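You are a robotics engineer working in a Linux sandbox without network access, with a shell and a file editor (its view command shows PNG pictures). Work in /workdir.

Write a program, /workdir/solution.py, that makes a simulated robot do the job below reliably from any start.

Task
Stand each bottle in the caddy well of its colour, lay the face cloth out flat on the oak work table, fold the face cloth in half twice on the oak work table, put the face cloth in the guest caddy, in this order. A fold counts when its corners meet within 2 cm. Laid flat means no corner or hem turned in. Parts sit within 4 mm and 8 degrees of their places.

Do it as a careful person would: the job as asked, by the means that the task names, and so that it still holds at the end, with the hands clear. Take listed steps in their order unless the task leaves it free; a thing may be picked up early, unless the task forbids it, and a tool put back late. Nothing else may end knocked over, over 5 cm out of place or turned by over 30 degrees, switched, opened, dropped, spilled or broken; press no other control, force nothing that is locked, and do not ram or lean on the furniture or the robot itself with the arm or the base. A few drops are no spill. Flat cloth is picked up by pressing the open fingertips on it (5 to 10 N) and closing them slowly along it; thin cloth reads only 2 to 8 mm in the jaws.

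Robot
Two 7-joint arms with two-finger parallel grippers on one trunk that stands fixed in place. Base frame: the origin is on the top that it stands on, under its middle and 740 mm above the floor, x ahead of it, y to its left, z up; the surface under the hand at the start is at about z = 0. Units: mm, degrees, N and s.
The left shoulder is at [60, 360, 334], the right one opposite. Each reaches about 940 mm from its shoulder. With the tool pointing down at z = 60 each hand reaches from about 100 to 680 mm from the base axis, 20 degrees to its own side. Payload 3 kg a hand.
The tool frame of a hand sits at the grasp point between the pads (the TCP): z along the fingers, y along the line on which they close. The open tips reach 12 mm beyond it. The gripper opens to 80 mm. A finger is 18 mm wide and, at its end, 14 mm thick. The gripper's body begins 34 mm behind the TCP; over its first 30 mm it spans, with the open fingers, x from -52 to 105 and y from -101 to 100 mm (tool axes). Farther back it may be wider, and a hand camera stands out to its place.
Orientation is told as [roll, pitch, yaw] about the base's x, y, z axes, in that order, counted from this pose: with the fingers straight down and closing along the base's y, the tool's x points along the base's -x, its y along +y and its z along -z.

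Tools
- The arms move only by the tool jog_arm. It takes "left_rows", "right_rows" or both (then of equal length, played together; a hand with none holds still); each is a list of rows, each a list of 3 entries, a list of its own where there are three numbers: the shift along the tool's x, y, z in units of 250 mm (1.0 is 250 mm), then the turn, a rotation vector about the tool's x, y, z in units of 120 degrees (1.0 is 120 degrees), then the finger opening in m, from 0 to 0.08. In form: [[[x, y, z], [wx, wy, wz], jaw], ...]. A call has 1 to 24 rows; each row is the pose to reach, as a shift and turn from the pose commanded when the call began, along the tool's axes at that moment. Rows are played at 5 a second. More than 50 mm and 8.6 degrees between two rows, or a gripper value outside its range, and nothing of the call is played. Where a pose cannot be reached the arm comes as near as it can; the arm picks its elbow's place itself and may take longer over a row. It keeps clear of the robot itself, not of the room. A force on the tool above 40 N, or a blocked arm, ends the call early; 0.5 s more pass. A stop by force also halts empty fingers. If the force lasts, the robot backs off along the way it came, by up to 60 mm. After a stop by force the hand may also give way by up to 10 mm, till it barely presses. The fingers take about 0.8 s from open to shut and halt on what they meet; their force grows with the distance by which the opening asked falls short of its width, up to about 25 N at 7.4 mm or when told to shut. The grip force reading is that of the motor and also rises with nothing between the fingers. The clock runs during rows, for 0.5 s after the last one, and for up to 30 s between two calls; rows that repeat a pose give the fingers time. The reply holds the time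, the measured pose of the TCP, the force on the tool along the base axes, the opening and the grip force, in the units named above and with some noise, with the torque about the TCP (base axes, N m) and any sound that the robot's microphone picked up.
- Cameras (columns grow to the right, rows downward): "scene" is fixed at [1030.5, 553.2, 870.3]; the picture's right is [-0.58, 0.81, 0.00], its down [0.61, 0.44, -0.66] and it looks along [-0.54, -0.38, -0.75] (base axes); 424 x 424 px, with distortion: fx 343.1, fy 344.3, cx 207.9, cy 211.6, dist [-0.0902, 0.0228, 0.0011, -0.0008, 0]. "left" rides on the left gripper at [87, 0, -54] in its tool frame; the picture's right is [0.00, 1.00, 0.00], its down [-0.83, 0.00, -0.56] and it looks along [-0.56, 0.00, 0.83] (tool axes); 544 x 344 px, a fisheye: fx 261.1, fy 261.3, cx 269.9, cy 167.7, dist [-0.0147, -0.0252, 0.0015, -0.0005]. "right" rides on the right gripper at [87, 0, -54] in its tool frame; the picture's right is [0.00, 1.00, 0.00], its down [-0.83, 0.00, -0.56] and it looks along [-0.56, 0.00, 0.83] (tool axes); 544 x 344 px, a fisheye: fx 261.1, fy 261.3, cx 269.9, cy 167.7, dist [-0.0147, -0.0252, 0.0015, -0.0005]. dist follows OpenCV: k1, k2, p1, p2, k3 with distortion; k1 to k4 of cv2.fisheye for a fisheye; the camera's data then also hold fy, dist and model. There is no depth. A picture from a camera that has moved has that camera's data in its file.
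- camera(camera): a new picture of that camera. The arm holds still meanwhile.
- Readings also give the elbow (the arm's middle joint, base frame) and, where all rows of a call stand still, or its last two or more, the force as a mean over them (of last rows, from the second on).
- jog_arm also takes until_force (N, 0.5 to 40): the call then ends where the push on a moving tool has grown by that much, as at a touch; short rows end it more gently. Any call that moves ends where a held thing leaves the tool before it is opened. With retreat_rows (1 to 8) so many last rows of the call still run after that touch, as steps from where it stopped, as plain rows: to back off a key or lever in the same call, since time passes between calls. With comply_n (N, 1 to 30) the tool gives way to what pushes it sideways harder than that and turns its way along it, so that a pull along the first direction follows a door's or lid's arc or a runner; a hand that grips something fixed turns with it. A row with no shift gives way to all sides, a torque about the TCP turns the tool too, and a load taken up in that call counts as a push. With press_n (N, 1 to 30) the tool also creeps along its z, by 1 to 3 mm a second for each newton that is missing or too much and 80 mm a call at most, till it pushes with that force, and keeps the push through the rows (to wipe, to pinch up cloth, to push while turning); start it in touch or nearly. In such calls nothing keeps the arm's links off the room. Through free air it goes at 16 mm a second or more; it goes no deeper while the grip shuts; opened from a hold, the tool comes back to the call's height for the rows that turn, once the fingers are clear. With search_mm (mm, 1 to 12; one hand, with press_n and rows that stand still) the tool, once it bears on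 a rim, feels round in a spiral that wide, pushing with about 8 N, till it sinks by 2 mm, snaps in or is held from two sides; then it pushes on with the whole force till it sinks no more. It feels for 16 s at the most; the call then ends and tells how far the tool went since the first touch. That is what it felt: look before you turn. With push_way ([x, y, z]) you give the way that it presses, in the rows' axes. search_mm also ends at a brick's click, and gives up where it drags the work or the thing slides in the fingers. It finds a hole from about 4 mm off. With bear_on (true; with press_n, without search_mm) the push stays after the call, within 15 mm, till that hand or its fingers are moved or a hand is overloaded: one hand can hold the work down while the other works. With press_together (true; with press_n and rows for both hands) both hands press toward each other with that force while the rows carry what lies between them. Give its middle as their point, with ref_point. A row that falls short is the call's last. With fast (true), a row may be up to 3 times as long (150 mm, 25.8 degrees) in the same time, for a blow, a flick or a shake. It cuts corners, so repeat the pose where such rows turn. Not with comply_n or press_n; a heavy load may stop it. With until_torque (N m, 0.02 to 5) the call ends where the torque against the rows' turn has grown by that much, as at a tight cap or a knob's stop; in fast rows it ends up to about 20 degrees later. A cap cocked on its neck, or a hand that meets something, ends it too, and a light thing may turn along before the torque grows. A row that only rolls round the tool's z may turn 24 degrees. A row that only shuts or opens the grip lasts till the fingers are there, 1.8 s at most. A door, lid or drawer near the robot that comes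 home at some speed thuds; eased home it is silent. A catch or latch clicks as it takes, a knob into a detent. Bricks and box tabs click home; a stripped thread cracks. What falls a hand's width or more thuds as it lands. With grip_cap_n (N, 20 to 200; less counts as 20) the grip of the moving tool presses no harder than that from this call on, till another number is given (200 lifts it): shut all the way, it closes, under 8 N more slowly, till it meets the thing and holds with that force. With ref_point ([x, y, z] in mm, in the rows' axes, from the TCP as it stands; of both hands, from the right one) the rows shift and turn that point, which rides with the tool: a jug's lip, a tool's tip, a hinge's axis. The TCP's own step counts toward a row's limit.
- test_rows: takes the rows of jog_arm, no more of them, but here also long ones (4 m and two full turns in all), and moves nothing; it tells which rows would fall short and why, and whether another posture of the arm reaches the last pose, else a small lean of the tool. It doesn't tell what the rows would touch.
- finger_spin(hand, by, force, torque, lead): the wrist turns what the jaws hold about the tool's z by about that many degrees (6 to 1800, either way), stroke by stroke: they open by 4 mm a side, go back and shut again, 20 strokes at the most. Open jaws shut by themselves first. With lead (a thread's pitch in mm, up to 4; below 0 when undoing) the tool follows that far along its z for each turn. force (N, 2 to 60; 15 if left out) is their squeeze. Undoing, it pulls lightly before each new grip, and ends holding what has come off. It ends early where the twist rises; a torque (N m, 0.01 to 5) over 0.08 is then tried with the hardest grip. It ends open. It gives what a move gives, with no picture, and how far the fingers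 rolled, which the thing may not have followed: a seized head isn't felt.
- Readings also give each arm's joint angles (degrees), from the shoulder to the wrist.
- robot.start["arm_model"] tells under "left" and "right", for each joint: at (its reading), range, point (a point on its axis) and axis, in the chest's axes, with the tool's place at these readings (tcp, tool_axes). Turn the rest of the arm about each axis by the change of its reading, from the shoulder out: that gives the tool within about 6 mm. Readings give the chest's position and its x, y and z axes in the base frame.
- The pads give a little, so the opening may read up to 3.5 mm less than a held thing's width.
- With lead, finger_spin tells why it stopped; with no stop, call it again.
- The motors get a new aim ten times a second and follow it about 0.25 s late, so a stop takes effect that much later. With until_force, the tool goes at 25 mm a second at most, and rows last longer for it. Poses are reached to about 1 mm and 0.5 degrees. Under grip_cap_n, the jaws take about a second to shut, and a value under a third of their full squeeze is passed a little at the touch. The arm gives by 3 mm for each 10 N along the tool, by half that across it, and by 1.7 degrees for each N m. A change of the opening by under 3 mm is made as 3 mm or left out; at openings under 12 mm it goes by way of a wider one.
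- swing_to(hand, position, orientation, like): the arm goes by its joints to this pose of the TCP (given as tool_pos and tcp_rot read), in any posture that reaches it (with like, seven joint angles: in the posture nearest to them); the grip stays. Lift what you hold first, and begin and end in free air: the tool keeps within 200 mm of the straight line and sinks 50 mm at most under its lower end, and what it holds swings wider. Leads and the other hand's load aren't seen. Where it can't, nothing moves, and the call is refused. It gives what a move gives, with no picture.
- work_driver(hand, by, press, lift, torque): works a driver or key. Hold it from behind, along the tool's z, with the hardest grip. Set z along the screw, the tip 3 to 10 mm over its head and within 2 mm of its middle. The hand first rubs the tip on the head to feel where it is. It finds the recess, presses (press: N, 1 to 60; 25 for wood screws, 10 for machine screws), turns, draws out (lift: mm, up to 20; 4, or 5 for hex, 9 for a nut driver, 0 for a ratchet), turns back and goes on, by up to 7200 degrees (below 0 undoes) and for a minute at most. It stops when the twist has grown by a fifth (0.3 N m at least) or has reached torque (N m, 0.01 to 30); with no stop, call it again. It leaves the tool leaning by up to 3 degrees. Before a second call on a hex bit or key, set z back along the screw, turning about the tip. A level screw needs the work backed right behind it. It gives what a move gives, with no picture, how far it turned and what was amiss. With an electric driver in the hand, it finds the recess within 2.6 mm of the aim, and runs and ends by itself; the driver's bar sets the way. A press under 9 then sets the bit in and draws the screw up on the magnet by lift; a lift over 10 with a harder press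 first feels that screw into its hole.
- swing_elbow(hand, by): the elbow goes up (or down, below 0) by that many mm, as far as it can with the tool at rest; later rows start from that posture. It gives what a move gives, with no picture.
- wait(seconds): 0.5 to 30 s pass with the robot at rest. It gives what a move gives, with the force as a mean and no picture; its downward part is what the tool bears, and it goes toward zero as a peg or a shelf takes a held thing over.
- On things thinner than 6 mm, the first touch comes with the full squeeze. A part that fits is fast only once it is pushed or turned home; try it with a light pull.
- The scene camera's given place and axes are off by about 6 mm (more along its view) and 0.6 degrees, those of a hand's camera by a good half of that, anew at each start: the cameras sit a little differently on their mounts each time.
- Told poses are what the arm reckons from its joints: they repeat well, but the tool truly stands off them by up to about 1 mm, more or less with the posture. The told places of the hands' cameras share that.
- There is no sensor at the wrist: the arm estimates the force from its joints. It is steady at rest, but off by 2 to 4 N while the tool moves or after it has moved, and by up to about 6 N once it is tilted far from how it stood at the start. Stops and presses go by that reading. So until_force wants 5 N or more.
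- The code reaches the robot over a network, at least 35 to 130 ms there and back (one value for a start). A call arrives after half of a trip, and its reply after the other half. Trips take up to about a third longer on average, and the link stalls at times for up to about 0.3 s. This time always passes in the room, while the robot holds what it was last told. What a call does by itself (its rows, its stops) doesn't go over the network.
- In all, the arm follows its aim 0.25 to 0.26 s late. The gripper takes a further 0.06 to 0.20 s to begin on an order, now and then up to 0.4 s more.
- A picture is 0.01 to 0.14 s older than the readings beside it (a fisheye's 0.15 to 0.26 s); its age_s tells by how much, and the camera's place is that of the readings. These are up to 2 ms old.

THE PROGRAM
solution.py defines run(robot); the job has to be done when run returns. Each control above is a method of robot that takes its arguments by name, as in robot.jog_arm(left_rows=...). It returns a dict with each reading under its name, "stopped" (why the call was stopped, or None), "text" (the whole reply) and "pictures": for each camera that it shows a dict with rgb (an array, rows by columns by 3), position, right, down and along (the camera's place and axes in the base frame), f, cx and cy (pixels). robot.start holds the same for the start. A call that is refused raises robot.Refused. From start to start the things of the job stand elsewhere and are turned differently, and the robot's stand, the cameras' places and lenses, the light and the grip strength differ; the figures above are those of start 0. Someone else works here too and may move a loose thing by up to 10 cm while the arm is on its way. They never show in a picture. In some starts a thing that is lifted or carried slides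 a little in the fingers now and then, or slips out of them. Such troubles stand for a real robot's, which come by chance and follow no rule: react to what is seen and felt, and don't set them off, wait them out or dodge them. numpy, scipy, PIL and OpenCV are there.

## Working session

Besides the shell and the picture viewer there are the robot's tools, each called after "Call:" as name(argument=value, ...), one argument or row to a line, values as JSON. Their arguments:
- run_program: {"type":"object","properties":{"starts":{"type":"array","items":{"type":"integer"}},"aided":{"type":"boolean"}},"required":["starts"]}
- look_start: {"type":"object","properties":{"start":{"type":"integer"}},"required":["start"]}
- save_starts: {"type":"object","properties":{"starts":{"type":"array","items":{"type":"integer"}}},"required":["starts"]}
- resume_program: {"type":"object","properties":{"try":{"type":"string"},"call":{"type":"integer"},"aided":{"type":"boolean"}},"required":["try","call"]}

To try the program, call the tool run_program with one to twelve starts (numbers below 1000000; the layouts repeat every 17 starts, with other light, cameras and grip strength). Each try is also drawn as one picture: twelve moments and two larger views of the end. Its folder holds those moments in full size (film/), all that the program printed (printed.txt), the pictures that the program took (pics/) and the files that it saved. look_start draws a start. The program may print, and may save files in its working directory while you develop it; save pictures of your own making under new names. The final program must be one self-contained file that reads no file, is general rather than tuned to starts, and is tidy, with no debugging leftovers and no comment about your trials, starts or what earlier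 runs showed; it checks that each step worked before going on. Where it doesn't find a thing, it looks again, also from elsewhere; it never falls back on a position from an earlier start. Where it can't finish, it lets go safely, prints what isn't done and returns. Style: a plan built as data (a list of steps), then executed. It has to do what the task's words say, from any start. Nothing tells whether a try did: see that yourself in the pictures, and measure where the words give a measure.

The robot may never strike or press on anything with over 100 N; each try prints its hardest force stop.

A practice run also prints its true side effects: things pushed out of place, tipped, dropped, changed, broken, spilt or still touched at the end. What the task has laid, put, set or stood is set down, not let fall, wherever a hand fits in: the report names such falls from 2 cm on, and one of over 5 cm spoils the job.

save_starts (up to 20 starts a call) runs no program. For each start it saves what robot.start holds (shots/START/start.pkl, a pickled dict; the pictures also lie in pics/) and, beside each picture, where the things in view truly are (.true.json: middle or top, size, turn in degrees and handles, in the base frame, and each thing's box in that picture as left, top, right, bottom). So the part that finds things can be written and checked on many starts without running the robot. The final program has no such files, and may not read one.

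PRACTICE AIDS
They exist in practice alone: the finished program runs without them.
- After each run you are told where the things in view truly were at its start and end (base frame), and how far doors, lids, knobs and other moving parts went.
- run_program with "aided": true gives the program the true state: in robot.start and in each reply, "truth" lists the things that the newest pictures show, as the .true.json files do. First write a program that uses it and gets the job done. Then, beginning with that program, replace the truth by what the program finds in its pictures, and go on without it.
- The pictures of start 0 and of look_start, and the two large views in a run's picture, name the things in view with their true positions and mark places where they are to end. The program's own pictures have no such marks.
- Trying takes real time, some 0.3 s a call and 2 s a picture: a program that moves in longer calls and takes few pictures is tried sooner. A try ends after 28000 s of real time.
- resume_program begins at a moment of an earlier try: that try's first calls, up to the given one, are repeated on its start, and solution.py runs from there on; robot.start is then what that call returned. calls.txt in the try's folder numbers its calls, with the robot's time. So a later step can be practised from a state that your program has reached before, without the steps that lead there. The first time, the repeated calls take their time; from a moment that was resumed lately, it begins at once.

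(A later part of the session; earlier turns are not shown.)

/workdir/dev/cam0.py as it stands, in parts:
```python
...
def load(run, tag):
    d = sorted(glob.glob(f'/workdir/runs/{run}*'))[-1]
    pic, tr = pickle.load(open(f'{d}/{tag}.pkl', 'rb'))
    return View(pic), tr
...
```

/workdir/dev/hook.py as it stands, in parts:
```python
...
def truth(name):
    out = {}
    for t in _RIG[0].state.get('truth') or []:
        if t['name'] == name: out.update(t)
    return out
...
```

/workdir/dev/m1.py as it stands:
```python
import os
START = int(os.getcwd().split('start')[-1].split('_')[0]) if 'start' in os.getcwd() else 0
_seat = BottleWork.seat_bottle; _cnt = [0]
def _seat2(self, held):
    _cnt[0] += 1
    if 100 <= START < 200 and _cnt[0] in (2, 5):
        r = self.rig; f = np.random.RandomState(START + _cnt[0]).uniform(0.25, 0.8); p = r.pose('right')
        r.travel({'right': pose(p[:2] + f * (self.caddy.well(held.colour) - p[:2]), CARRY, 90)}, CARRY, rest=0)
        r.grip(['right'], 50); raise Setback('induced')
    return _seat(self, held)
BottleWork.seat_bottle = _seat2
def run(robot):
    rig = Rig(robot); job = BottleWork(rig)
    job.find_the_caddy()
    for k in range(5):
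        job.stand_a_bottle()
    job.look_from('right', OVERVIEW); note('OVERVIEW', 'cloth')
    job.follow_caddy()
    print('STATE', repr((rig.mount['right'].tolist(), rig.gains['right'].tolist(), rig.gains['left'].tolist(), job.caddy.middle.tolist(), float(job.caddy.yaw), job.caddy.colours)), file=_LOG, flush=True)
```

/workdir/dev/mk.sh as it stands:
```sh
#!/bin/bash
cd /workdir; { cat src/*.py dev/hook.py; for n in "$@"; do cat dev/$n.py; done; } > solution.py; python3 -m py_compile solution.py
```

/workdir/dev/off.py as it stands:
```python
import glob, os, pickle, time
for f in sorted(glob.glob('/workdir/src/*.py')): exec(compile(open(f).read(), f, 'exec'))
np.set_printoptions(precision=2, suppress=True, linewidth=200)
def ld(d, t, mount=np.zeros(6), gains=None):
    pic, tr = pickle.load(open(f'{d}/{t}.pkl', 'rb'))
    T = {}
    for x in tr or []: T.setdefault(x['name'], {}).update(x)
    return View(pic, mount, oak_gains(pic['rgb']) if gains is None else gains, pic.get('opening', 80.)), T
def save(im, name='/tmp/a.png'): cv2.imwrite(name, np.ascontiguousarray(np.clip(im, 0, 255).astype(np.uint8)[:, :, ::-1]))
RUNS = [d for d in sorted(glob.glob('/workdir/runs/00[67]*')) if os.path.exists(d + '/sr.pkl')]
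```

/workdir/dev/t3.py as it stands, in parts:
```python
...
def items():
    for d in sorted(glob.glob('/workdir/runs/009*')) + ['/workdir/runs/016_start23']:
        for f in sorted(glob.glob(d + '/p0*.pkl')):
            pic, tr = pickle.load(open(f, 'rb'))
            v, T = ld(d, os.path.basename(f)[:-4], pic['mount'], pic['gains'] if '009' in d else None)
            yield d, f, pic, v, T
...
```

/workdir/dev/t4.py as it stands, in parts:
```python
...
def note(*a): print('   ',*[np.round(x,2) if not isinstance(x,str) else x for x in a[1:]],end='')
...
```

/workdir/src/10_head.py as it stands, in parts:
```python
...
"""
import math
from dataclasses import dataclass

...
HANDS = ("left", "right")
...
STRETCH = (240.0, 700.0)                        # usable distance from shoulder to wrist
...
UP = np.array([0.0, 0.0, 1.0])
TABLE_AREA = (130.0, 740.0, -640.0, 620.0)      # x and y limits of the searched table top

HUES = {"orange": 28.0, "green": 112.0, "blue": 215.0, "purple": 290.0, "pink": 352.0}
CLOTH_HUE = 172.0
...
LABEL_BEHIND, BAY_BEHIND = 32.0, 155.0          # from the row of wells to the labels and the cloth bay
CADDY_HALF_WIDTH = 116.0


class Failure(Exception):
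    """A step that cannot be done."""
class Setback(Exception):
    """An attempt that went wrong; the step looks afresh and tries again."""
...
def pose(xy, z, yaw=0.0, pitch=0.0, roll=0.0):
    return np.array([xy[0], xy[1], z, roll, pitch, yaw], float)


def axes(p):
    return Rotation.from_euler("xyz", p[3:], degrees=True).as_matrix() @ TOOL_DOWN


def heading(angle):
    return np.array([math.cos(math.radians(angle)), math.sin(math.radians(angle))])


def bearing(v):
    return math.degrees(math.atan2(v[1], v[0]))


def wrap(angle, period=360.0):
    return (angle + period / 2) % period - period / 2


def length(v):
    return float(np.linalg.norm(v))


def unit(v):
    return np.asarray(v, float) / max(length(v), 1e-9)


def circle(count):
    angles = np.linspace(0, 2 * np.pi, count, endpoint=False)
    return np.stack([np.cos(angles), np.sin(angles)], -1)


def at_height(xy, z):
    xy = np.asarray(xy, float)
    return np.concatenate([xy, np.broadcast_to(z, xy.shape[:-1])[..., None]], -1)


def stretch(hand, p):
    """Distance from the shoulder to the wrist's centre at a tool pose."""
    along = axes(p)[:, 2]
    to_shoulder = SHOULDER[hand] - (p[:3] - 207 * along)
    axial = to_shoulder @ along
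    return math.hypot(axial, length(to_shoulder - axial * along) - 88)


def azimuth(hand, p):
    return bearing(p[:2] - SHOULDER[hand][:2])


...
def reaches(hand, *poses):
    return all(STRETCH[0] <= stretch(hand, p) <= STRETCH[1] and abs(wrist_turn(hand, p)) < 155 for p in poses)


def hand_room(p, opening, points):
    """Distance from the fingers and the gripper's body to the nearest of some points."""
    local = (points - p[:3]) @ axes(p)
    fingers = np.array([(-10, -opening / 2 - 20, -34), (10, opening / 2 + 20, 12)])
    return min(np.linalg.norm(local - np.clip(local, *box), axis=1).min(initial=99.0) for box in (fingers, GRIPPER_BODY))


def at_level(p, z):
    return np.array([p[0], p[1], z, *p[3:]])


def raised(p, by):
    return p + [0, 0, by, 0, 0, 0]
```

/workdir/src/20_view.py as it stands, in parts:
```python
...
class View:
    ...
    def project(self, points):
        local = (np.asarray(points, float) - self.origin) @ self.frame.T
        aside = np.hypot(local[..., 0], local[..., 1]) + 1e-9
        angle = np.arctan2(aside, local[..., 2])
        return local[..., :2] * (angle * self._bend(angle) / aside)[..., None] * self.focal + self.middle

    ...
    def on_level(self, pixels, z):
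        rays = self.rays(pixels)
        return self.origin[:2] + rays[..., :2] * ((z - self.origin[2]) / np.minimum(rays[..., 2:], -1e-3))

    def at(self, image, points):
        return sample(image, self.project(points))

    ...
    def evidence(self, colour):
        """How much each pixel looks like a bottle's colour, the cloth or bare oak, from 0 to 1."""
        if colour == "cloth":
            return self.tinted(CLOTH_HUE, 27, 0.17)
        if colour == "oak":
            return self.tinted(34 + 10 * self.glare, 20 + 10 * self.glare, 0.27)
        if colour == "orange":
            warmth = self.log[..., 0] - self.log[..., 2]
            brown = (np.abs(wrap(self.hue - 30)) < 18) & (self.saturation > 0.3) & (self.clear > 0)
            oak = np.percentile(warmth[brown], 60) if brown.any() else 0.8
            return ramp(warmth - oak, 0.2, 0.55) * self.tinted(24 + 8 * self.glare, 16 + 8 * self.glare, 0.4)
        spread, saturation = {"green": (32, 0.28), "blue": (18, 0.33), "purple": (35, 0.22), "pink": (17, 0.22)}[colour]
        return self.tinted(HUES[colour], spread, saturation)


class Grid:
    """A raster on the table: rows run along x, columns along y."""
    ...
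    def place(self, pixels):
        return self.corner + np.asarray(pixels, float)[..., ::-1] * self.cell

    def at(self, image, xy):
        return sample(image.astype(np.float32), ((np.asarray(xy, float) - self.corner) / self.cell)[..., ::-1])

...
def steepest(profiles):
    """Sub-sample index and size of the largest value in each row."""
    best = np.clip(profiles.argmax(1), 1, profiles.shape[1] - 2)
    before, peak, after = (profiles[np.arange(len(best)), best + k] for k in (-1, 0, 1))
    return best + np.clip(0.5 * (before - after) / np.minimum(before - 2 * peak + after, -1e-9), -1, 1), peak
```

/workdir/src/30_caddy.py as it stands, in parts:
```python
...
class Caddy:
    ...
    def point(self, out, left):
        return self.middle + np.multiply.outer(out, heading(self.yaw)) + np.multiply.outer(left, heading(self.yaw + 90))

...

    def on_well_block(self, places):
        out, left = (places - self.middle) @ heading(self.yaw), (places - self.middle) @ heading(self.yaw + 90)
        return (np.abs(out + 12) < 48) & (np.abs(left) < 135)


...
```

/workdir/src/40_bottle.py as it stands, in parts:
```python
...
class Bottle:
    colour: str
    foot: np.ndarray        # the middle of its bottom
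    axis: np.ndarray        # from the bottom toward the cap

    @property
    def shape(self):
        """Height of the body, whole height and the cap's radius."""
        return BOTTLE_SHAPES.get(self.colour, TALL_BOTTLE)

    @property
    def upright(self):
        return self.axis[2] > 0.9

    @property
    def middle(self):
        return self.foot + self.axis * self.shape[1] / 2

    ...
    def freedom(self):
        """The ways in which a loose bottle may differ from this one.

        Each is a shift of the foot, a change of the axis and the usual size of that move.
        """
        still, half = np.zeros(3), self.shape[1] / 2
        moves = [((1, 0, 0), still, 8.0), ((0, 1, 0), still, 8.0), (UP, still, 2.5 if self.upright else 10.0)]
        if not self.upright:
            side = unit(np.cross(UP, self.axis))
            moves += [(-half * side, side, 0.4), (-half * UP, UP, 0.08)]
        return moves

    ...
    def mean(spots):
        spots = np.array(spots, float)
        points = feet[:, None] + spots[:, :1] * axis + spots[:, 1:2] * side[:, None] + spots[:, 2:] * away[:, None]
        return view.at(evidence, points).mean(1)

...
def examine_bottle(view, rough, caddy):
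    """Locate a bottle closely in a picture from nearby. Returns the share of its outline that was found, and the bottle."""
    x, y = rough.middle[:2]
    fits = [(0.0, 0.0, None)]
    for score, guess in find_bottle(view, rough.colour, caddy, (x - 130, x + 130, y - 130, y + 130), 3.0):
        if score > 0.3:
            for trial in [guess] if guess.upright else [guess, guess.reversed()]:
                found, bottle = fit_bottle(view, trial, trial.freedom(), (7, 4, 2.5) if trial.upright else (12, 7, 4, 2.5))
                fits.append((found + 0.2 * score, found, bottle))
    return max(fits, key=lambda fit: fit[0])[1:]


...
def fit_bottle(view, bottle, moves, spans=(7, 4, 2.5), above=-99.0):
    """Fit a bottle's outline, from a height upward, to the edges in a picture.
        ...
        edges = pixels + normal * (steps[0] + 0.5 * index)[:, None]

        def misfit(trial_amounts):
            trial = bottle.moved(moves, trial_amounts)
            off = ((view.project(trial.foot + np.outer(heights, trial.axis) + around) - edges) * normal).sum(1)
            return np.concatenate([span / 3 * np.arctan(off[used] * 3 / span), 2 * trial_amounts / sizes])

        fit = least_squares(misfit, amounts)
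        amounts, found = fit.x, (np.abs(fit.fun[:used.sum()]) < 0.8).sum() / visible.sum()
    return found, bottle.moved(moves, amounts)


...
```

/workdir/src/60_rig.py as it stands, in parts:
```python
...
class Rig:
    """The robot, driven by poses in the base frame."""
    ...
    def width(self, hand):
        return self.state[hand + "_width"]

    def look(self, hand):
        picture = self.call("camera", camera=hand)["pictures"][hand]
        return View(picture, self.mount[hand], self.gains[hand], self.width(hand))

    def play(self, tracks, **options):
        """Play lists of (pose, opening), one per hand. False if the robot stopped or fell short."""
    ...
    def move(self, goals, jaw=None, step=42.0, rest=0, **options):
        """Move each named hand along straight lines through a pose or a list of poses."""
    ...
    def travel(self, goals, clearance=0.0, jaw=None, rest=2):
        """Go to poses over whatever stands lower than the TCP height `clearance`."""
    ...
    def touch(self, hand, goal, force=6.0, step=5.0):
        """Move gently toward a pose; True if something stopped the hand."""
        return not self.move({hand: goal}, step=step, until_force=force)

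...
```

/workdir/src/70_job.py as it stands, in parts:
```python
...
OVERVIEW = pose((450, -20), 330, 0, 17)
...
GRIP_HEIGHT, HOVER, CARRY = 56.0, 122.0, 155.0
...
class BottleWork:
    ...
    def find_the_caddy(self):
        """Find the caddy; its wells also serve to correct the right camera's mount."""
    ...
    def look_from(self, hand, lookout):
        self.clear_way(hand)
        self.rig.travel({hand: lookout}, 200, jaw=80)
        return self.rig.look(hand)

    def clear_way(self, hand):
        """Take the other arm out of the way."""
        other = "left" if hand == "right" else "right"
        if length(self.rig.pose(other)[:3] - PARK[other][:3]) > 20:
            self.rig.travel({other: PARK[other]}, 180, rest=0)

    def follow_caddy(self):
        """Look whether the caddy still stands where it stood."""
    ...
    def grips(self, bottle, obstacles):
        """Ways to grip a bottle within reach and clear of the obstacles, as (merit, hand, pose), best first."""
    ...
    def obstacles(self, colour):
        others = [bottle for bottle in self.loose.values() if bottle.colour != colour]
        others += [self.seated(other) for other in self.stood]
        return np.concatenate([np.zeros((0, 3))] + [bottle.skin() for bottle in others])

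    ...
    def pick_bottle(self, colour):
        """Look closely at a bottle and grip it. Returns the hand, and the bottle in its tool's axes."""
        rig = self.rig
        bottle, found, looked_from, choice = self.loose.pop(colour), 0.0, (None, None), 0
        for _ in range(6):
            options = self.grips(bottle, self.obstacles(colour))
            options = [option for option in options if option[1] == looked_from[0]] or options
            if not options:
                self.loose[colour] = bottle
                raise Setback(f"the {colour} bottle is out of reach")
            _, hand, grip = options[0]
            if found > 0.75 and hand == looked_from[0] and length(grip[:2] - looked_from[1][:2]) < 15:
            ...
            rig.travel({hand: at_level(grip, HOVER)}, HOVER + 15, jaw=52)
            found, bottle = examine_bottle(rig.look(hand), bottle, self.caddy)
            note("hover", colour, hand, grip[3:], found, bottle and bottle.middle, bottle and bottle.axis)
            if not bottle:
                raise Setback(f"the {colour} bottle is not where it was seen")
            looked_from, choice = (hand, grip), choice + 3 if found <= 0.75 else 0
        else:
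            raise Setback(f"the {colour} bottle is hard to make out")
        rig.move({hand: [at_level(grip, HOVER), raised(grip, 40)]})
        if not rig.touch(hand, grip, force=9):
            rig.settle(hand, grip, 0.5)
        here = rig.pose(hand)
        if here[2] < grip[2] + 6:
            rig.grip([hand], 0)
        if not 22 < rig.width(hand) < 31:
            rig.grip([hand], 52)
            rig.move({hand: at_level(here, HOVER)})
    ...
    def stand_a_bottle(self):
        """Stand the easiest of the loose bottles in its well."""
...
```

View /tmp/a.png

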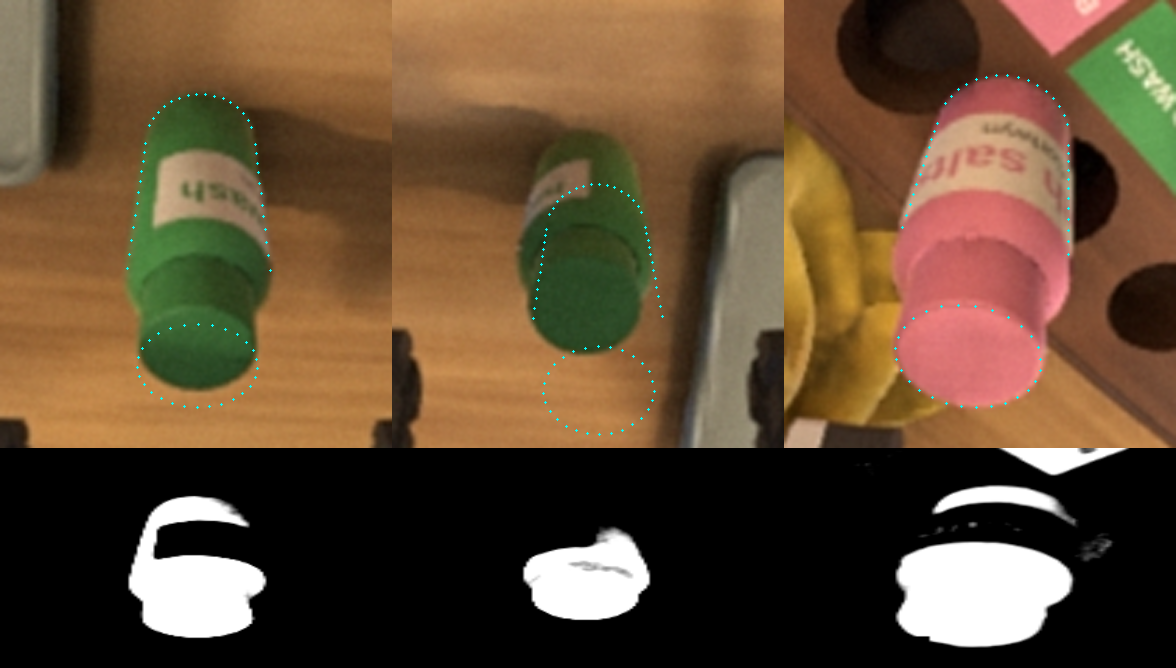

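```bash
cd /workdir; python3 - <<'E'
s=open('src/40_bottle.py').read()
s=s.replace("(UP, still, 2.5 if self.upright else 10.0)","(UP, still, 4.0 if self.upright else 10.0)")
s=s.replace("fit_bottle(view, trial, trial.freedom(), (7, 4, 2.5) if trial.upright else (12, 7, 4, 2.5))","fit_bottle(view, trial, trial.freedom(), (12, 7, 4, 2.5))")
s=s.replace("< 0.8).sum() / visible.sum()","< 0.9).sum() / visible.sum()")
open('src/40_bottle.py','w').write(s)
s=open('src/20_view.py').read()
s=s.replace('"green": (32, 0.28)','"green": (38, 0.28)')
open('src/20_view.py','w').write(s)
s=open('src/10_head.py').read()
s=s.replace('"green": 112.0','"green": 106.0')
open('src/10_head.py','w').write(s)
s=open('src/70_job.py').read()
a=s.index('        bottle, found, looked_from'); b=s.index('        rig.move({hand: [at_level(grip, HOVER), raised')
s=s[:a]+'''        bottle, sure, hand, hover, choice = self.loose.pop(colour), False, None, None, 0
        for _ in range(6):
            options = self.grips(bottle, self.obstacles(colour))
            options = [option for option in options if option[1] == hand] or options
            if not options:
                self.loose[colour] = bottle
                raise Setback(f"the {colour} bottle is out of reach")
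            grip = options[0][2]
            if sure and options[0][1] == hand and length(grip[:2] - hover[:2]) < 15:
                break
            _, hand, hover = options[choice % len(options)]
            self.clear_way(hand)
            rig.travel({hand: at_level(hover, HOVER)}, HOVER + 10, jaw=52)
            found, seen = examine_bottle(rig.look(hand), bottle, self.caddy)
            note("hover", colour, hand, hover[3:], found, seen and seen.middle, seen and seen.axis)
            if not seen:
                raise Setback(f"the {colour} bottle is not where it was seen")
            confirmed = choice > 0 and length(seen.foot - bottle.foot) < 7 and seen.axis @ bottle.axis > 0.95
            bottle, sure = seen, found > (0.5 if confirmed else 0.75)
            choice = 0 if sure else choice + 3
        else:
            raise Setback(f"the {colour} bottle is hard to make out")
'''+s[b:]
open('src/70_job.py','w').write(s)
E
python3 dev/t4.py | sed -E 's/ +/ /g' | grep -E "hover|\[|start" | sed -E 's/(pink|blue|green|purple|orange) [01]\.[0-9]+ \[[^]]*\] [-0-9.]+( |$)//g' | cut -c1-120 | grep -v '^ *$'; python3 dev/t3.py | tail -2
cat > dev/t5.py <<'E'
exec(open('/workdir/dev/off.py').read())
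import re
ims=[]
for d in sorted(glob.glob('/workdir/runs/017*')):
    m=re.search(r' p(\d+)\] OVERVIEW',open(d+'/log.txt').read())
    n=int(m[1]) if m else 6
    pic,_=pickle.load(open(f'{d}/p{n:03d}.pkl','rb')); v,T=ld(d,f'p{n:03d}',pic['mount'],pic['gains'])
    g=Grid((180,720,-360,300),1.8); P=at_height(g.xy,6.)
    im=v.at(pic['rgb'],P).copy(); e=v.at(v.evidence('cloth'),P)
    cs,_=cv2.findContours((e>0.5).astype(np.uint8),cv2.RETR_EXTERNAL,cv2.CHAIN_APPROX_NONE); cv2.drawContours(im,cs,-1,(255,0,0),1)
    o=v.at(v.evidence('oak'),P)<0.5; im[o&(e<0.5)]//=2
    for c in T['face cloth']['own_corners']:
        q=v.on_level(v.project(np.array(c)),6.); cv2.circle(im,tuple(((q-g.corner)/g.cell)[::-1].round().astype(int)),2,(255,255,255),-1)
    ims.append(im)
save(np.vstack([np.hstack(ims[:3]),np.hstack(ims[3:6])]))
E
python3 dev/t5.py
```

```text
 start103
 hover 12 blue 0.92 [ 1.08 -1.21 1.29] [ 0.68 -0.73 0.06] 90 [-6.0, 34.0]
 hover 13 blue 0.95 [ 1.67 -0.97 2.53] [ 0.7 -0.71 0.06] 90 [-6.0, 34.0]
 hover 22 green 0.99 [-0. 2.28 -2.37] [0.22 0.98 0.02] 90 [-3.0, 32.0]
 hover 23 green 0.97 [-0.18 0.79 -1.69] [0.22 0.97 0.01] 90 [-3.0, 32.0]
 hover 24 green 1.0 [ 0.78 0.1 -0.04] [0.97 0.25 0.03] 90 [-1.0, 30.0]
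 hover 28 blue 1.0 [1.8 0.74 0.49] [0.9 0.43 0.05] 90 [-3.0, 31.0]
 hover 29 blue 1.0 [1.74 0.61 0.93] [0.91 0.41 0.04] 90 [-3.0, 31.0]
 start104
 start105
 hover 13 pink 0.79 [-0.99 0.56 -0.09] [0. 0. 1.] 0 [28.0, 92.0]
 _start23
 _start28
 hover 16 green 0.99 [ 3.31 1.6 -2.64] [0. 0. 1.] 0 [0.0, 78.0]
 hover 20 orange 0.99 [ 3.01 0.77 -3.76] [0. 0. 1.] 0 [5.0, 83.0]
 7_start7
 green 1.0 [1.36 0.27 0.01] -0.18[[0.79 0.27]
 [0.91 0.52]
 [0.97 1.09]
 [1. 2.25]
 [1. 3.68]]
69 39 [0.24 0.35 0.64 0.78] [ 3.61 10.25 11.4 ] 65.09399557113647
71 62 [0.76 0.88 0.94 0.96] [1.19 2.55 2.86]
```

View /tmp/a.png

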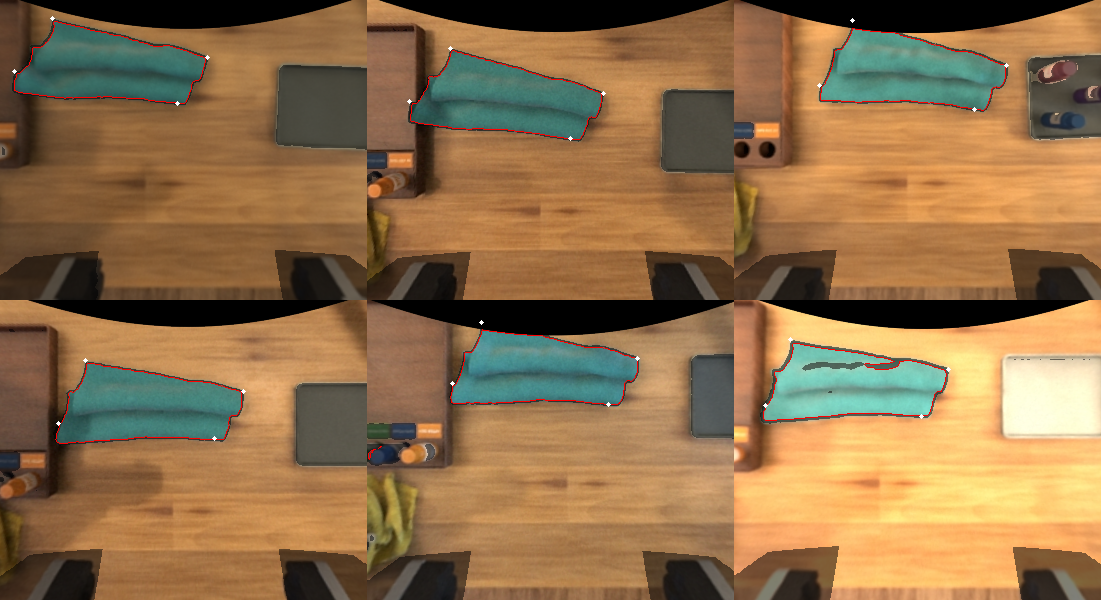

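```bash
cd /workdir; cat > src/50_cloth.py <<'E'


# ---------------------------------------------------------------- the cloth

@dataclass
class Outline:
    rim: np.ndarray         # points round the cloth, anticlockwise and 2 mm apart
    whole: bool             # all of it was in view

    @property
    def middle(self):
        moments = cv2.moments(self.rim.astype(np.float32))
        return np.array([moments["m10"], moments["m01"]]) / moments["m00"]

    def inward(self, span=4):
        along = np.roll(self.rim, -span, 0) - np.roll(self.rim, span, 0)
        return along[:, ::-1] * [-1, 1] / (np.linalg.norm(along, axis=1, keepdims=True) + 1e-9)

    def corners(self):
        """Indices of the points where the rim juts out, the sharpest first."""
        chord = (np.roll(self.rim, -10, 0) + np.roll(self.rim, 10, 0)) / 2
        jut = ((chord - self.rim) * self.inward(10)).sum(1)
        peaks = np.flatnonzero((jut > 6) & (jut >= np.max([np.roll(jut, k) for k in range(-8, 9)], axis=0)))
        return peaks[np.argsort(-jut[peaks])]

    def hems(self):
        """Stretches of the rim that run nearly straight from corner to corner and are as long as a side."""
        found = []
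        for a, b in itertools.permutations(self.corners(), 2):
            run = np.roll(self.rim, -a, 0)[:(b - a) % len(self.rim) + 1]
            aside = (run - run[0]) @ across(unit(run[-1] - run[0]))
            if 0.88 < length(run[-1] - run[0]) / CLOTH_SIDE < 1.06 and np.abs(aside).max() < 20:
                found.append(run)
        return found

    def quad(self):
        """The corners (near right, far right, far left, near left) of the fitting quadrilateral, and its misfit."""
        centre, _, angle = cv2.minAreaRect(self.rim.astype(np.float32))
        normals, offsets = [], []
        for side in wrap(angle, 90.0) + np.array([180, 270, 0, 90]):
            out, along = (self.rim - centre) @ heading(side), (self.rim - centre) @ heading(side + 90)
            on = (out > 0) & (np.abs(along) < along.max() - 18)
            slope, offset = np.polyfit(along[on], out[on], 1) if on.sum() > 5 else (0.0, out.max())
            normals.append(heading(side) - slope * heading(side + 90))
            offsets.append(offset)
        corners = centre + np.array([np.linalg.solve([normals[k - 3], normals[k]], [offsets[k - 3], offsets[k]]) for k in range(4)])
        off_sides = np.abs(((self.rim - centre) @ np.transpose(normals) - offsets).max(1)).max()
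        off_corners = np.linalg.norm(corners[:, None] - self.rim, axis=2).min(1).max()
        return corners, max(off_sides, off_corners)

    def still_there(self, view, point):
        """Whether a picture shows the rim near a point where this outline has it."""
        near = np.linalg.norm(self.rim - point, axis=1) < 110
        inner, outer = (at_height(self.rim + d * self.inward(), 8.0)[near] for d in (14, -14))
        seen = (view.at(view.clear, inner) > 0.9) & (view.at(view.clear, outer) > 0.9)
        cloth = view.evidence("cloth")
        agreed = (view.at(cloth, inner) > 0.3) & (view.at(cloth, outer) < 0.5)
        note("there", seen.sum(), agreed[seen].sum())
        return agreed[seen].sum() >= 0.5 * seen.sum()


def evenly(loop, step=2.0):
    """A closed line, smoothed a little and with its points evenly spaced."""
    loop = np.mean([np.roll(loop, k, 0) for k in (-1, 0, 1)], axis=0)
    loop = np.vstack([loop, loop[:1]])
    way = np.concatenate([[0], np.cumsum(np.linalg.norm(np.diff(loop, axis=0), axis=1))])
    return np.stack([np.interp(np.arange(0, way[-1], step), way, column) for column in loop.T], -1)


def trace_cloth(view, z):
    """The outline of the cloth, taken to lie at height z, or None."""
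    grid = Grid(TABLE_AREA, 2.0)
    mask = (cv2.blur(view.at(view.evidence("cloth"), at_height(grid.xy, z)), (3, 3)) > 0.5).astype(np.uint8)
    mask = cv2.morphologyEx(cv2.morphologyEx(mask, cv2.MORPH_OPEN, np.ones((3, 3))), cv2.MORPH_CLOSE, np.ones((7, 7)))
    contour = max(cv2.findContours(mask, cv2.RETR_EXTERNAL, cv2.CHAIN_APPROX_NONE)[0], key=cv2.contourArea, default=None)
    if contour is None or cv2.contourArea(contour) * grid.cell ** 2 < 4000:
        return None
    rim = grid.place(contour[:, 0])
    rough = Outline(evenly(rim if cv2.contourArea(rim.astype(np.float32), True) > 0 else rim[::-1]), False)
    steps = np.arange(-7.0, 5.1, 0.5)
    lines = at_height(rough.rim[:, None] + rough.inward()[:, None] * steps[:, None], z)
    teal = view.at(view.rgb @ np.float32([-1.0, 0.5, 0.5]), lines)
    index, _ = steepest(np.gradient(cv2.blur(teal, (5, 3)), axis=1))
    rim = rough.rim + rough.inward() * (steps[0] + 0.5 * index)[:, None]
    return Outline(evenly(rim), bool((view.at(view.clear, lines[:, 0]) > 0.5).all()))
E
python3 - <<'E'
s=open('/workdir/src/10_head.py').read()
s=s.replace("import math\n","import itertools\nimport math\n").replace("CADDY_HALF_WIDTH = 116.0\n","CADDY_HALF_WIDTH = 116.0\nCLOTH_SIDE = 300.0\n")
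s=s.replace('''def circle(''','''def across(v):
    """A level direction turned a quarter to the left."""
    return np.array([-v[1], v[0]])


def circle(''')
s=s.replace("TABLE_AREA = (130.0, 740.0,","TABLE_AREA = (110.0, 750.0,")
open('/workdir/src/10_head.py','w').write(s)
s=open('/workdir/src/30_caddy.py').read()
s=s.replace('''    def on_well_block''','''    @property
    def bay(self):
        return self.point(-BAY_BEHIND, 0.0)

    def on_well_block''',1)
open('/workdir/src/30_caddy.py','w').write(s)
E
cat > src/80_clothwork.py <<'E'


# ---------------------------------------------------------------- the job: the cloth

@dataclass
class Nip:
    """A way to pinch up an edge of cloth."""
    opening: float
    outside: float          # how far beyond the edge the outer finger comes down
    tilt: float             # roll that puts the outer finger lower
    scoop: float            # 1: the inner finger keeps its place while the jaws close; 0: both move alike


TOP_LAYER = Nip(42, 14, 0, 0)
ONE_LAYER = Nip(36, 4, 4, 1)
TWO_LAYERS = Nip(48, 4, 9, 1)
SPINE = Nip(36, 6, 0, 0)
WORK_X, WORK_BESIDE = 420.0, 350.0      # where the cloth is worked on: ahead of the robot and beside the caddy's middle
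HEM_INSET = 18.0
P = dict(short={"left": 26, "right": 33}, off=7, short2=33, high=80, back=10, end=0)


@dataclass
class Edge:
    """A place on an edge of the cloth, and how a hand comes to it."""
    point: np.ndarray
    inward: np.ndarray
    yaw: float
    pitch: float = 0.0

    def tool(self, nip, z):
        side = np.sign(heading(self.yaw + 90) @ self.inward)
        p = pose(self.point + (nip.opening / 2 - nip.outside) * self.inward, z, self.yaw, self.pitch, side * nip.tilt)
        p[:2] -= 12 * axes(p)[:2, 2]
        return p


def hem_edges(run, inset=HEM_INSET):
    """The places for both hands near the ends of an anticlockwise stretch of the rim."""
    along = unit(run[-1] - run[0])
    ends = [run[np.argmin(np.abs((run - end) @ along - way * inset))] for end, way in ((run[0], 1), (run[-1], -1))]
    right, left = sorted(ends, key=lambda end: end[1])
    return {"left": Edge(left, across(along), bearing(right - left)), "right": Edge(right, across(along), bearing(left - right))}


def side_lengths(corners):
    return np.linalg.norm(np.roll(corners, -1, 0) - corners, axis=1)


def arc(start, end, height, count=14):
    """Poses along a bow from one pose to another."""
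    t = np.linspace(0, 1, count + 1)[1:, None]
    change = np.concatenate([end[:5] - start[:5], [wrap(end[5] - start[5])]])
    return start + change * (0.5 * t + 0.25 * (1 - np.cos(np.pi * t))) + np.sin(np.pi * t) * [0, 0, height, 0, 0, 0]


class ClothWork:
    def __init__(self, rig, bottles):
        self.rig, self.bottles = rig, bottles
        self.outline = None

    @property
    def work_y(self):
        return self.bottles.caddy.bay[1] + WORK_BESIDE

    def survey(self, z=6.0):
        """Trace the cloth from above, moving the camera until all of it shows."""
        places = [self.outline.middle] if self.outline else []
        places += [(340, self.work_y - 60), (540, self.work_y), (400, 300), self.bottles.caddy.bay]
        for _ in range(6):
            if not places:
                break
            x, y = places.pop(0)
            lookout = pose((max(x + 20, 340), y), 320, 0, 17)
            while stretch("right", lookout) > STRETCH[1] - 20:
                lookout[:2] -= 10 * heading(azimuth("right", lookout))
            outline = trace_cloth(self.bottles.look_from("right", lookout), z)
            if outline and outline.whole:
                self.outline = outline
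                return outline
            if outline:
                places.insert(0, outline.middle + 40 * unit(outline.middle - (x, y)))
        raise Failure("the cloth was not found")

    def within_reach(self, hand, *poses):
        standing = self.bottles.obstacles(None)
        return reaches(hand, *poses) and all(hand_room(p, 60, standing) > 2 for p in poses)

    def can_nip(self, edges, nip):
        return all(self.within_reach(hand, edge.tool(nip, 15), edge.tool(nip, 110)) for hand, edge in edges.items())

    def come_down(self, goals, opening, thickness):
        """Bring the open fingertips onto the cloth, having looked that it still lies where it lay."""
        rig = self.rig
        if len(goals) == 1:
            self.bottles.clear_way(*goals)
        rig.travel({hand: at_level(goal, 110) for hand, goal in goals.items()}, 110, jaw=opening)
        watcher = "right" if "right" in goals else "left"
        if not self.outline.still_there(rig.look(watcher), goals[watcher][:2]):
            raise Setback("the cloth has been moved")
        rig.move({hand: at_level(goal, thickness + 22) for hand, goal in goals.items()})
        for hand, goal in goals.items():
            rig.touch(hand, at_level(goal, 8), 5, 4)

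    def pinch(self, edges, nip, thickness):
        rig = self.rig
        self.come_down({hand: edge.tool(nip, 0) for hand, edge in edges.items()}, nip.opening, thickness)
        openings = [nip.opening] * 4 + list(np.arange(nip.opening - 4, 13, -4)) + [0] * 3
        follow = [nip.scoop * (nip.opening - max(opening, 10)) / 2 for opening in openings]
        tracks = {hand: [(shifted(rig.pose(hand), by * edge.inward), opening) for by, opening in zip(follow, openings)]
                  for hand, edge in edges.items()}
        if not rig.play(tracks, press_n=7):
            rig.grip(edges, 0)
        note("nip", [(round(rig.pose(h)[2], 1), rig.width(h)) for h in edges])
        if min(rig.width(hand) for hand in edges) < 2:
            raise Setback("the fingers closed on nothing")

    def release(self, outward, opening):
        """Open so that the inner finger stays where it is, and lift the hand."""
        rig = self.rig
        openings = list(np.arange(20, opening + 1, 11)) + [opening] * 2
        rig.play({hand: [(shifted(rig.pose(hand), (jaw - rig.width(hand)) / 2 * way), jaw) for jaw in openings]
                  for hand, way in outward.items()})
        rig.move({hand: raised(rig.pose(hand), 70) for hand in outward}, step=25)

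    def slide(self, point, way, goal, new_way, thickness):
        """Press on the cloth at a point and slide it to a goal, turning the direction `way` on it to `new_way`."""
        rig = self.rig
        options = [(hand, pose(point, 20, way + turn, pitch), pose(goal, 20, way + turn + wrap(new_way - way), pitch))
                   for pitch in (0, 20) for turn in (0, 180, 90, -90) for hand in HANDS]
        for hand, start, end in options:
            if self.within_reach(hand, *np.linspace(start, end, 8)):
                break
        else:
            raise Setback("the cloth cannot be slid")
        start[:2] -= 12 * axes(start)[:2, 2]
        end[:2] -= 12 * axes(end)[:2, 2]
        self.come_down({hand: start}, 80, thickness)
        rig.move({hand: at_level(end, rig.pose(hand)[2])}, step=15, press_n=4, rest=1)
        rig.move({hand: at_level(end, 110)})
        self.outline.rim += goal - point

    def lay_out(self, hands, height):
        """Lift what the hands hold until it hangs free, and lay it down by drawing it away from the robot."""
        rig = self.rig
        span = CLOTH_SIDE - 40 if len(hands) == 2 else 0.0

        def poses(hand, path):
            side = 1 if hand == "left" else -1
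            return [pose((x, self.work_y + side * span / 2), z, -90 * side) for x, z in path]

        rig.move({hand: at_level(rig.pose(hand), max(rig.pose(hand)[2], 120)) for hand in hands}, step=25)
        rig.move({hand: poses(hand, [(400, height)]) for hand in hands}, step=30, rest=3)
        path = [(370, 320), (380, 290), (440, 220), (520, 140), (600, 60), (640, 24)]
        rig.move({hand: poses(hand, path) for hand in hands}, step=25, rest=2)
        self.release({hand: heading(0) for hand in hands}, 64)
        self.outline.rim += (510, self.work_y) - self.outline.middle

    def is_rectangle(self, depth, width, slack):
        corners, misfit = self.outline.quad()
        note("quad", corners.round(1).tolist(), side_lengths(corners), misfit, "cloth")
        return misfit < slack and (np.abs(side_lengths(corners) - [depth, width] * 2) < slack).all()

    def spread(self):
        """Lay the cloth out flat where it can be folded."""
        for _ in range(8):
            outline = self.survey()
            if self.is_rectangle(CLOTH_SIDE, CLOTH_SIDE, 14):
                return
            hem = min(outline.hems(), key=lambda run: run[:, 0].mean())
            edges = hem_edges(hem)
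            note("hem", hem[0], hem[-1], len(outline.hems()), self.can_nip(edges, TOP_LAYER))
            if self.can_nip(edges, TOP_LAYER):
                self.pinch(edges, TOP_LAYER, 25)
                self.lay_out(HANDS, 340)
            else:
                inward = edges["left"].inward
                self.slide((hem[0] + hem[-1]) / 2 + 50 * inward, bearing(inward), np.array([WORK_X, self.work_y]), 0.0, 30)
        raise Failure("the cloth could not be laid flat")

    def fold_once(self):
        """Fold the far hem onto the near one."""
        rig = self.rig
        near_right, far_right, far_left, near_left = self.outline.quad()[0]
        edges = hem_edges(np.linspace(far_right, far_left, 301))
        targets = hem_edges(np.linspace(near_left, near_right, 301))
        self.pinch(edges, ONE_LAYER, 8)
        leftward = unit(near_left - near_right)
        ends = {hand: pose(edge.point + P["short"][hand] * edge.inward + P["off"] * leftward, 28, edge.yaw) for hand, edge in targets.items()}
        rig.move({hand: arc(rig.pose(hand), ends[hand], 80) for hand in HANDS}, rest=2)
        self.release({hand: -edge.inward for hand, edge in targets.items()}, 64)
        self.outline.rim -= (75, 0)
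        self.survey(10)
        ok = self.is_rectangle(CLOTH_SIDE / 2, CLOTH_SIDE, 18)
        gaps("FOLD1", ok)

    def fold_again(self):
        """Fold the right end onto the left one."""
        rig = self.rig
        near_right, far_right, far_left, near_left = self.outline.quad()[0]
        start, end = (near + 0.44 * (far - near) for near, far in ((near_right, far_right), (near_left, far_left)))
        way = unit(end - start)
        self.pinch({"right": Edge(start, way, bearing(way) - 90)}, TWO_LAYERS, 14)
        rig.move({"right": arc(rig.pose("right"), pose(end - P["short2"] * way, 38, bearing(way) - 90), 80)}, rest=2)
        self.release({"right": way}, 75)
        self.outline.rim += 75 * way
        self.survey(15)
        ok = self.is_rectangle(CLOTH_SIDE / 2, CLOTH_SIDE / 2, 22)
        gaps("FOLD2", ok)

    def stow(self):
        """Slide the folded cloth beside the bay, then draw it over the wall by its spine."""
        rig, caddy = self.rig, self.bottles.caddy
        left = heading(caddy.yaw + 90)
        corners = self.outline.quad()[0]
        self.slide(corners.mean(0), bearing(corners[1:3].sum(0) - corners[::3].sum(0)), caddy.bay + 240 * left, caddy.yaw, 30)
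        corners = self.survey(15).quad()[0]
        self.is_rectangle(CLOTH_SIDE / 2, CLOTH_SIDE / 2, 22)
        gaps("SLID", True)
        spine = corners[:2].mean(0)
        self.pinch({"right": Edge(spine, left, caddy.yaw, 20)}, SPINE, 30)
        here = rig.pose("right")
        way = caddy.bay - corners.mean(0) + P["end"] * left

        def at(share, aside, z):
            return at_level(shifted(here, share * way + aside * left), z)

        high = P["high"]
        rig.move({"right": [at(0, -10, high), at(1, 70, high), at(1, 20 - P["back"], 0.5 * high + 20), at(1, -P["back"], here[2] + 8)]}, step=15, rest=2)
        if P["back"]:
            rig.move({"right": at(1, 0, here[2] + 8)}, step=6, rest=2)
        self.release({"right": -left}, 53)
        self.outline.rim += way
        self.survey(20)
        ok = self.is_rectangle(CLOTH_SIDE / 2, CLOTH_SIDE / 2, 22)
        gaps("STOWED", ok, self.outline.middle - caddy.bay)
E
python3 - <<'E'
s=open('/workdir/src/10_head.py').read()
s=s.replace('''def raised(''','''def shifted(p, by):
    return p + [*by, 0, 0, 0, 0]


def raised(''')
open('/workdir/src/10_head.py','w').write(s)
s=open('/workdir/dev/hook.py').read()
s+='''
import os
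START = int(os.getcwd().split('start')[-1].split('_')[0]) if 'start' in os.getcwd() else 0
def gaps(tag, *a):
    t = truth('face cloth')
    if not t: return note(tag, *a)
    c = np.array(t['own_corners'], float); bay = truth('guest caddy').get('top', [0, 0, 0])
    g = [c[1] - c[0], c[2] - c[3]] if tag == 'FOLD1' else list(c[1:] - c[0]) + [round(max(length(p[:2] - q[:2]) for p in c for q in c))]
    note(tag, *g, '|', *a, *(['mid', np.array(t['centre'][:2]) - bay[:2], 'bay', bay[:2], 'top', t['top_z']] if tag == 'STOWED' else []))
'''
open('/workdir/dev/hook.py','w').write(s)
s=open('/workdir/dev/m1.py').read()
s=s[s.index('_seat = '):s.index('def run')]+'''def run(robot):
    rig = Rig(robot); job = BottleWork(rig); cloth = ClothWork(rig, job)
    job.find_the_caddy()
    for k in range(5):
        job.stand_a_bottle()
    job.follow_caddy()
    note('STATE', repr((rig.mount['right'].tolist(), rig.gains['right'].tolist(), rig.gains['left'].tolist(), job.caddy.middle.tolist(), float(job.caddy.yaw), job.caddy.colours)))
    P.update([dict(high=70, back=0), dict(high=70, back=18), dict(high=90, back=0), dict(high=90, back=18), dict(high=115, back=0), dict(high=140, back=0)][START % 6])
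    note(P)
    cloth.spread(); cloth.fold_once(); cloth.fold_again(); cloth.stow()
'''
open('/workdir/dev/m1.py','w').write(s)
E
dev/mk.sh m1; cat > dev/t5.py <<'E'
exec(open('/workdir/dev/off.py').read())
import re
def note(*a): pass
for d in sorted(glob.glob('/workdir/runs/017*')):
    m=re.search(r' p(\d+)\] OVERVIEW',open(d+'/log.txt').read())
    n=int(m[1]) if m else 6
    pic,_=pickle.load(open(f'{d}/p{n:03d}.pkl','rb')); v,T=ld(d,f'p{n:03d}',pic['mount'],pic['gains'])
    t0=time.time(); o=trace_cloth(v,6.); c=np.array(T['face cloth']['own_corners'])[:,:2]
    print(o.whole,len(o.corners()),[(h[0]-c[1],h[-1]-c[2]) for h in o.hems()],o.quad()[1],round(time.time()-t0,2))
E
python3 dev/t5.py | sed 's/array//g'
```

```text
True 5 [(([ 1.75, -1.12]), ([0.96, 0.22])), (([  59.8 , -347.93]), ([151.72, 235.54]))] 107.09093649008403 0.05
True 7 [(([  50.16, -348.47]), ([164.59, 231.55])), (([-0.33, -1.28]), ([1.99, 1.22]))] 41.45065710962115 0.03
False 6 [(([  63.14, -336.78]), ([159.45, 237.37])), (([ 0.65, -0.21]), ([12.79, -1.73]))] 45.709922451285195 0.04
True 6 [(([  91.82, -335.29]), ([141.93, 247.55])), (([ 0.46, -2.3 ]), ([2.75, 1.06]))] 99.84846566374422 0.03
False 6 [(([  79.49, -335.55]), ([145.38, 245.31])), (([ 0.96, -0.93]), ([11.31, -1.59]))] 46.644248057539954 0.03
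True 5 [(([  93.7 , -334.93]), ([137.77, 245.78])), (([ 1.27, -2.99]), ([3.74, 0.59]))] 69.89358038494991 0.03
```

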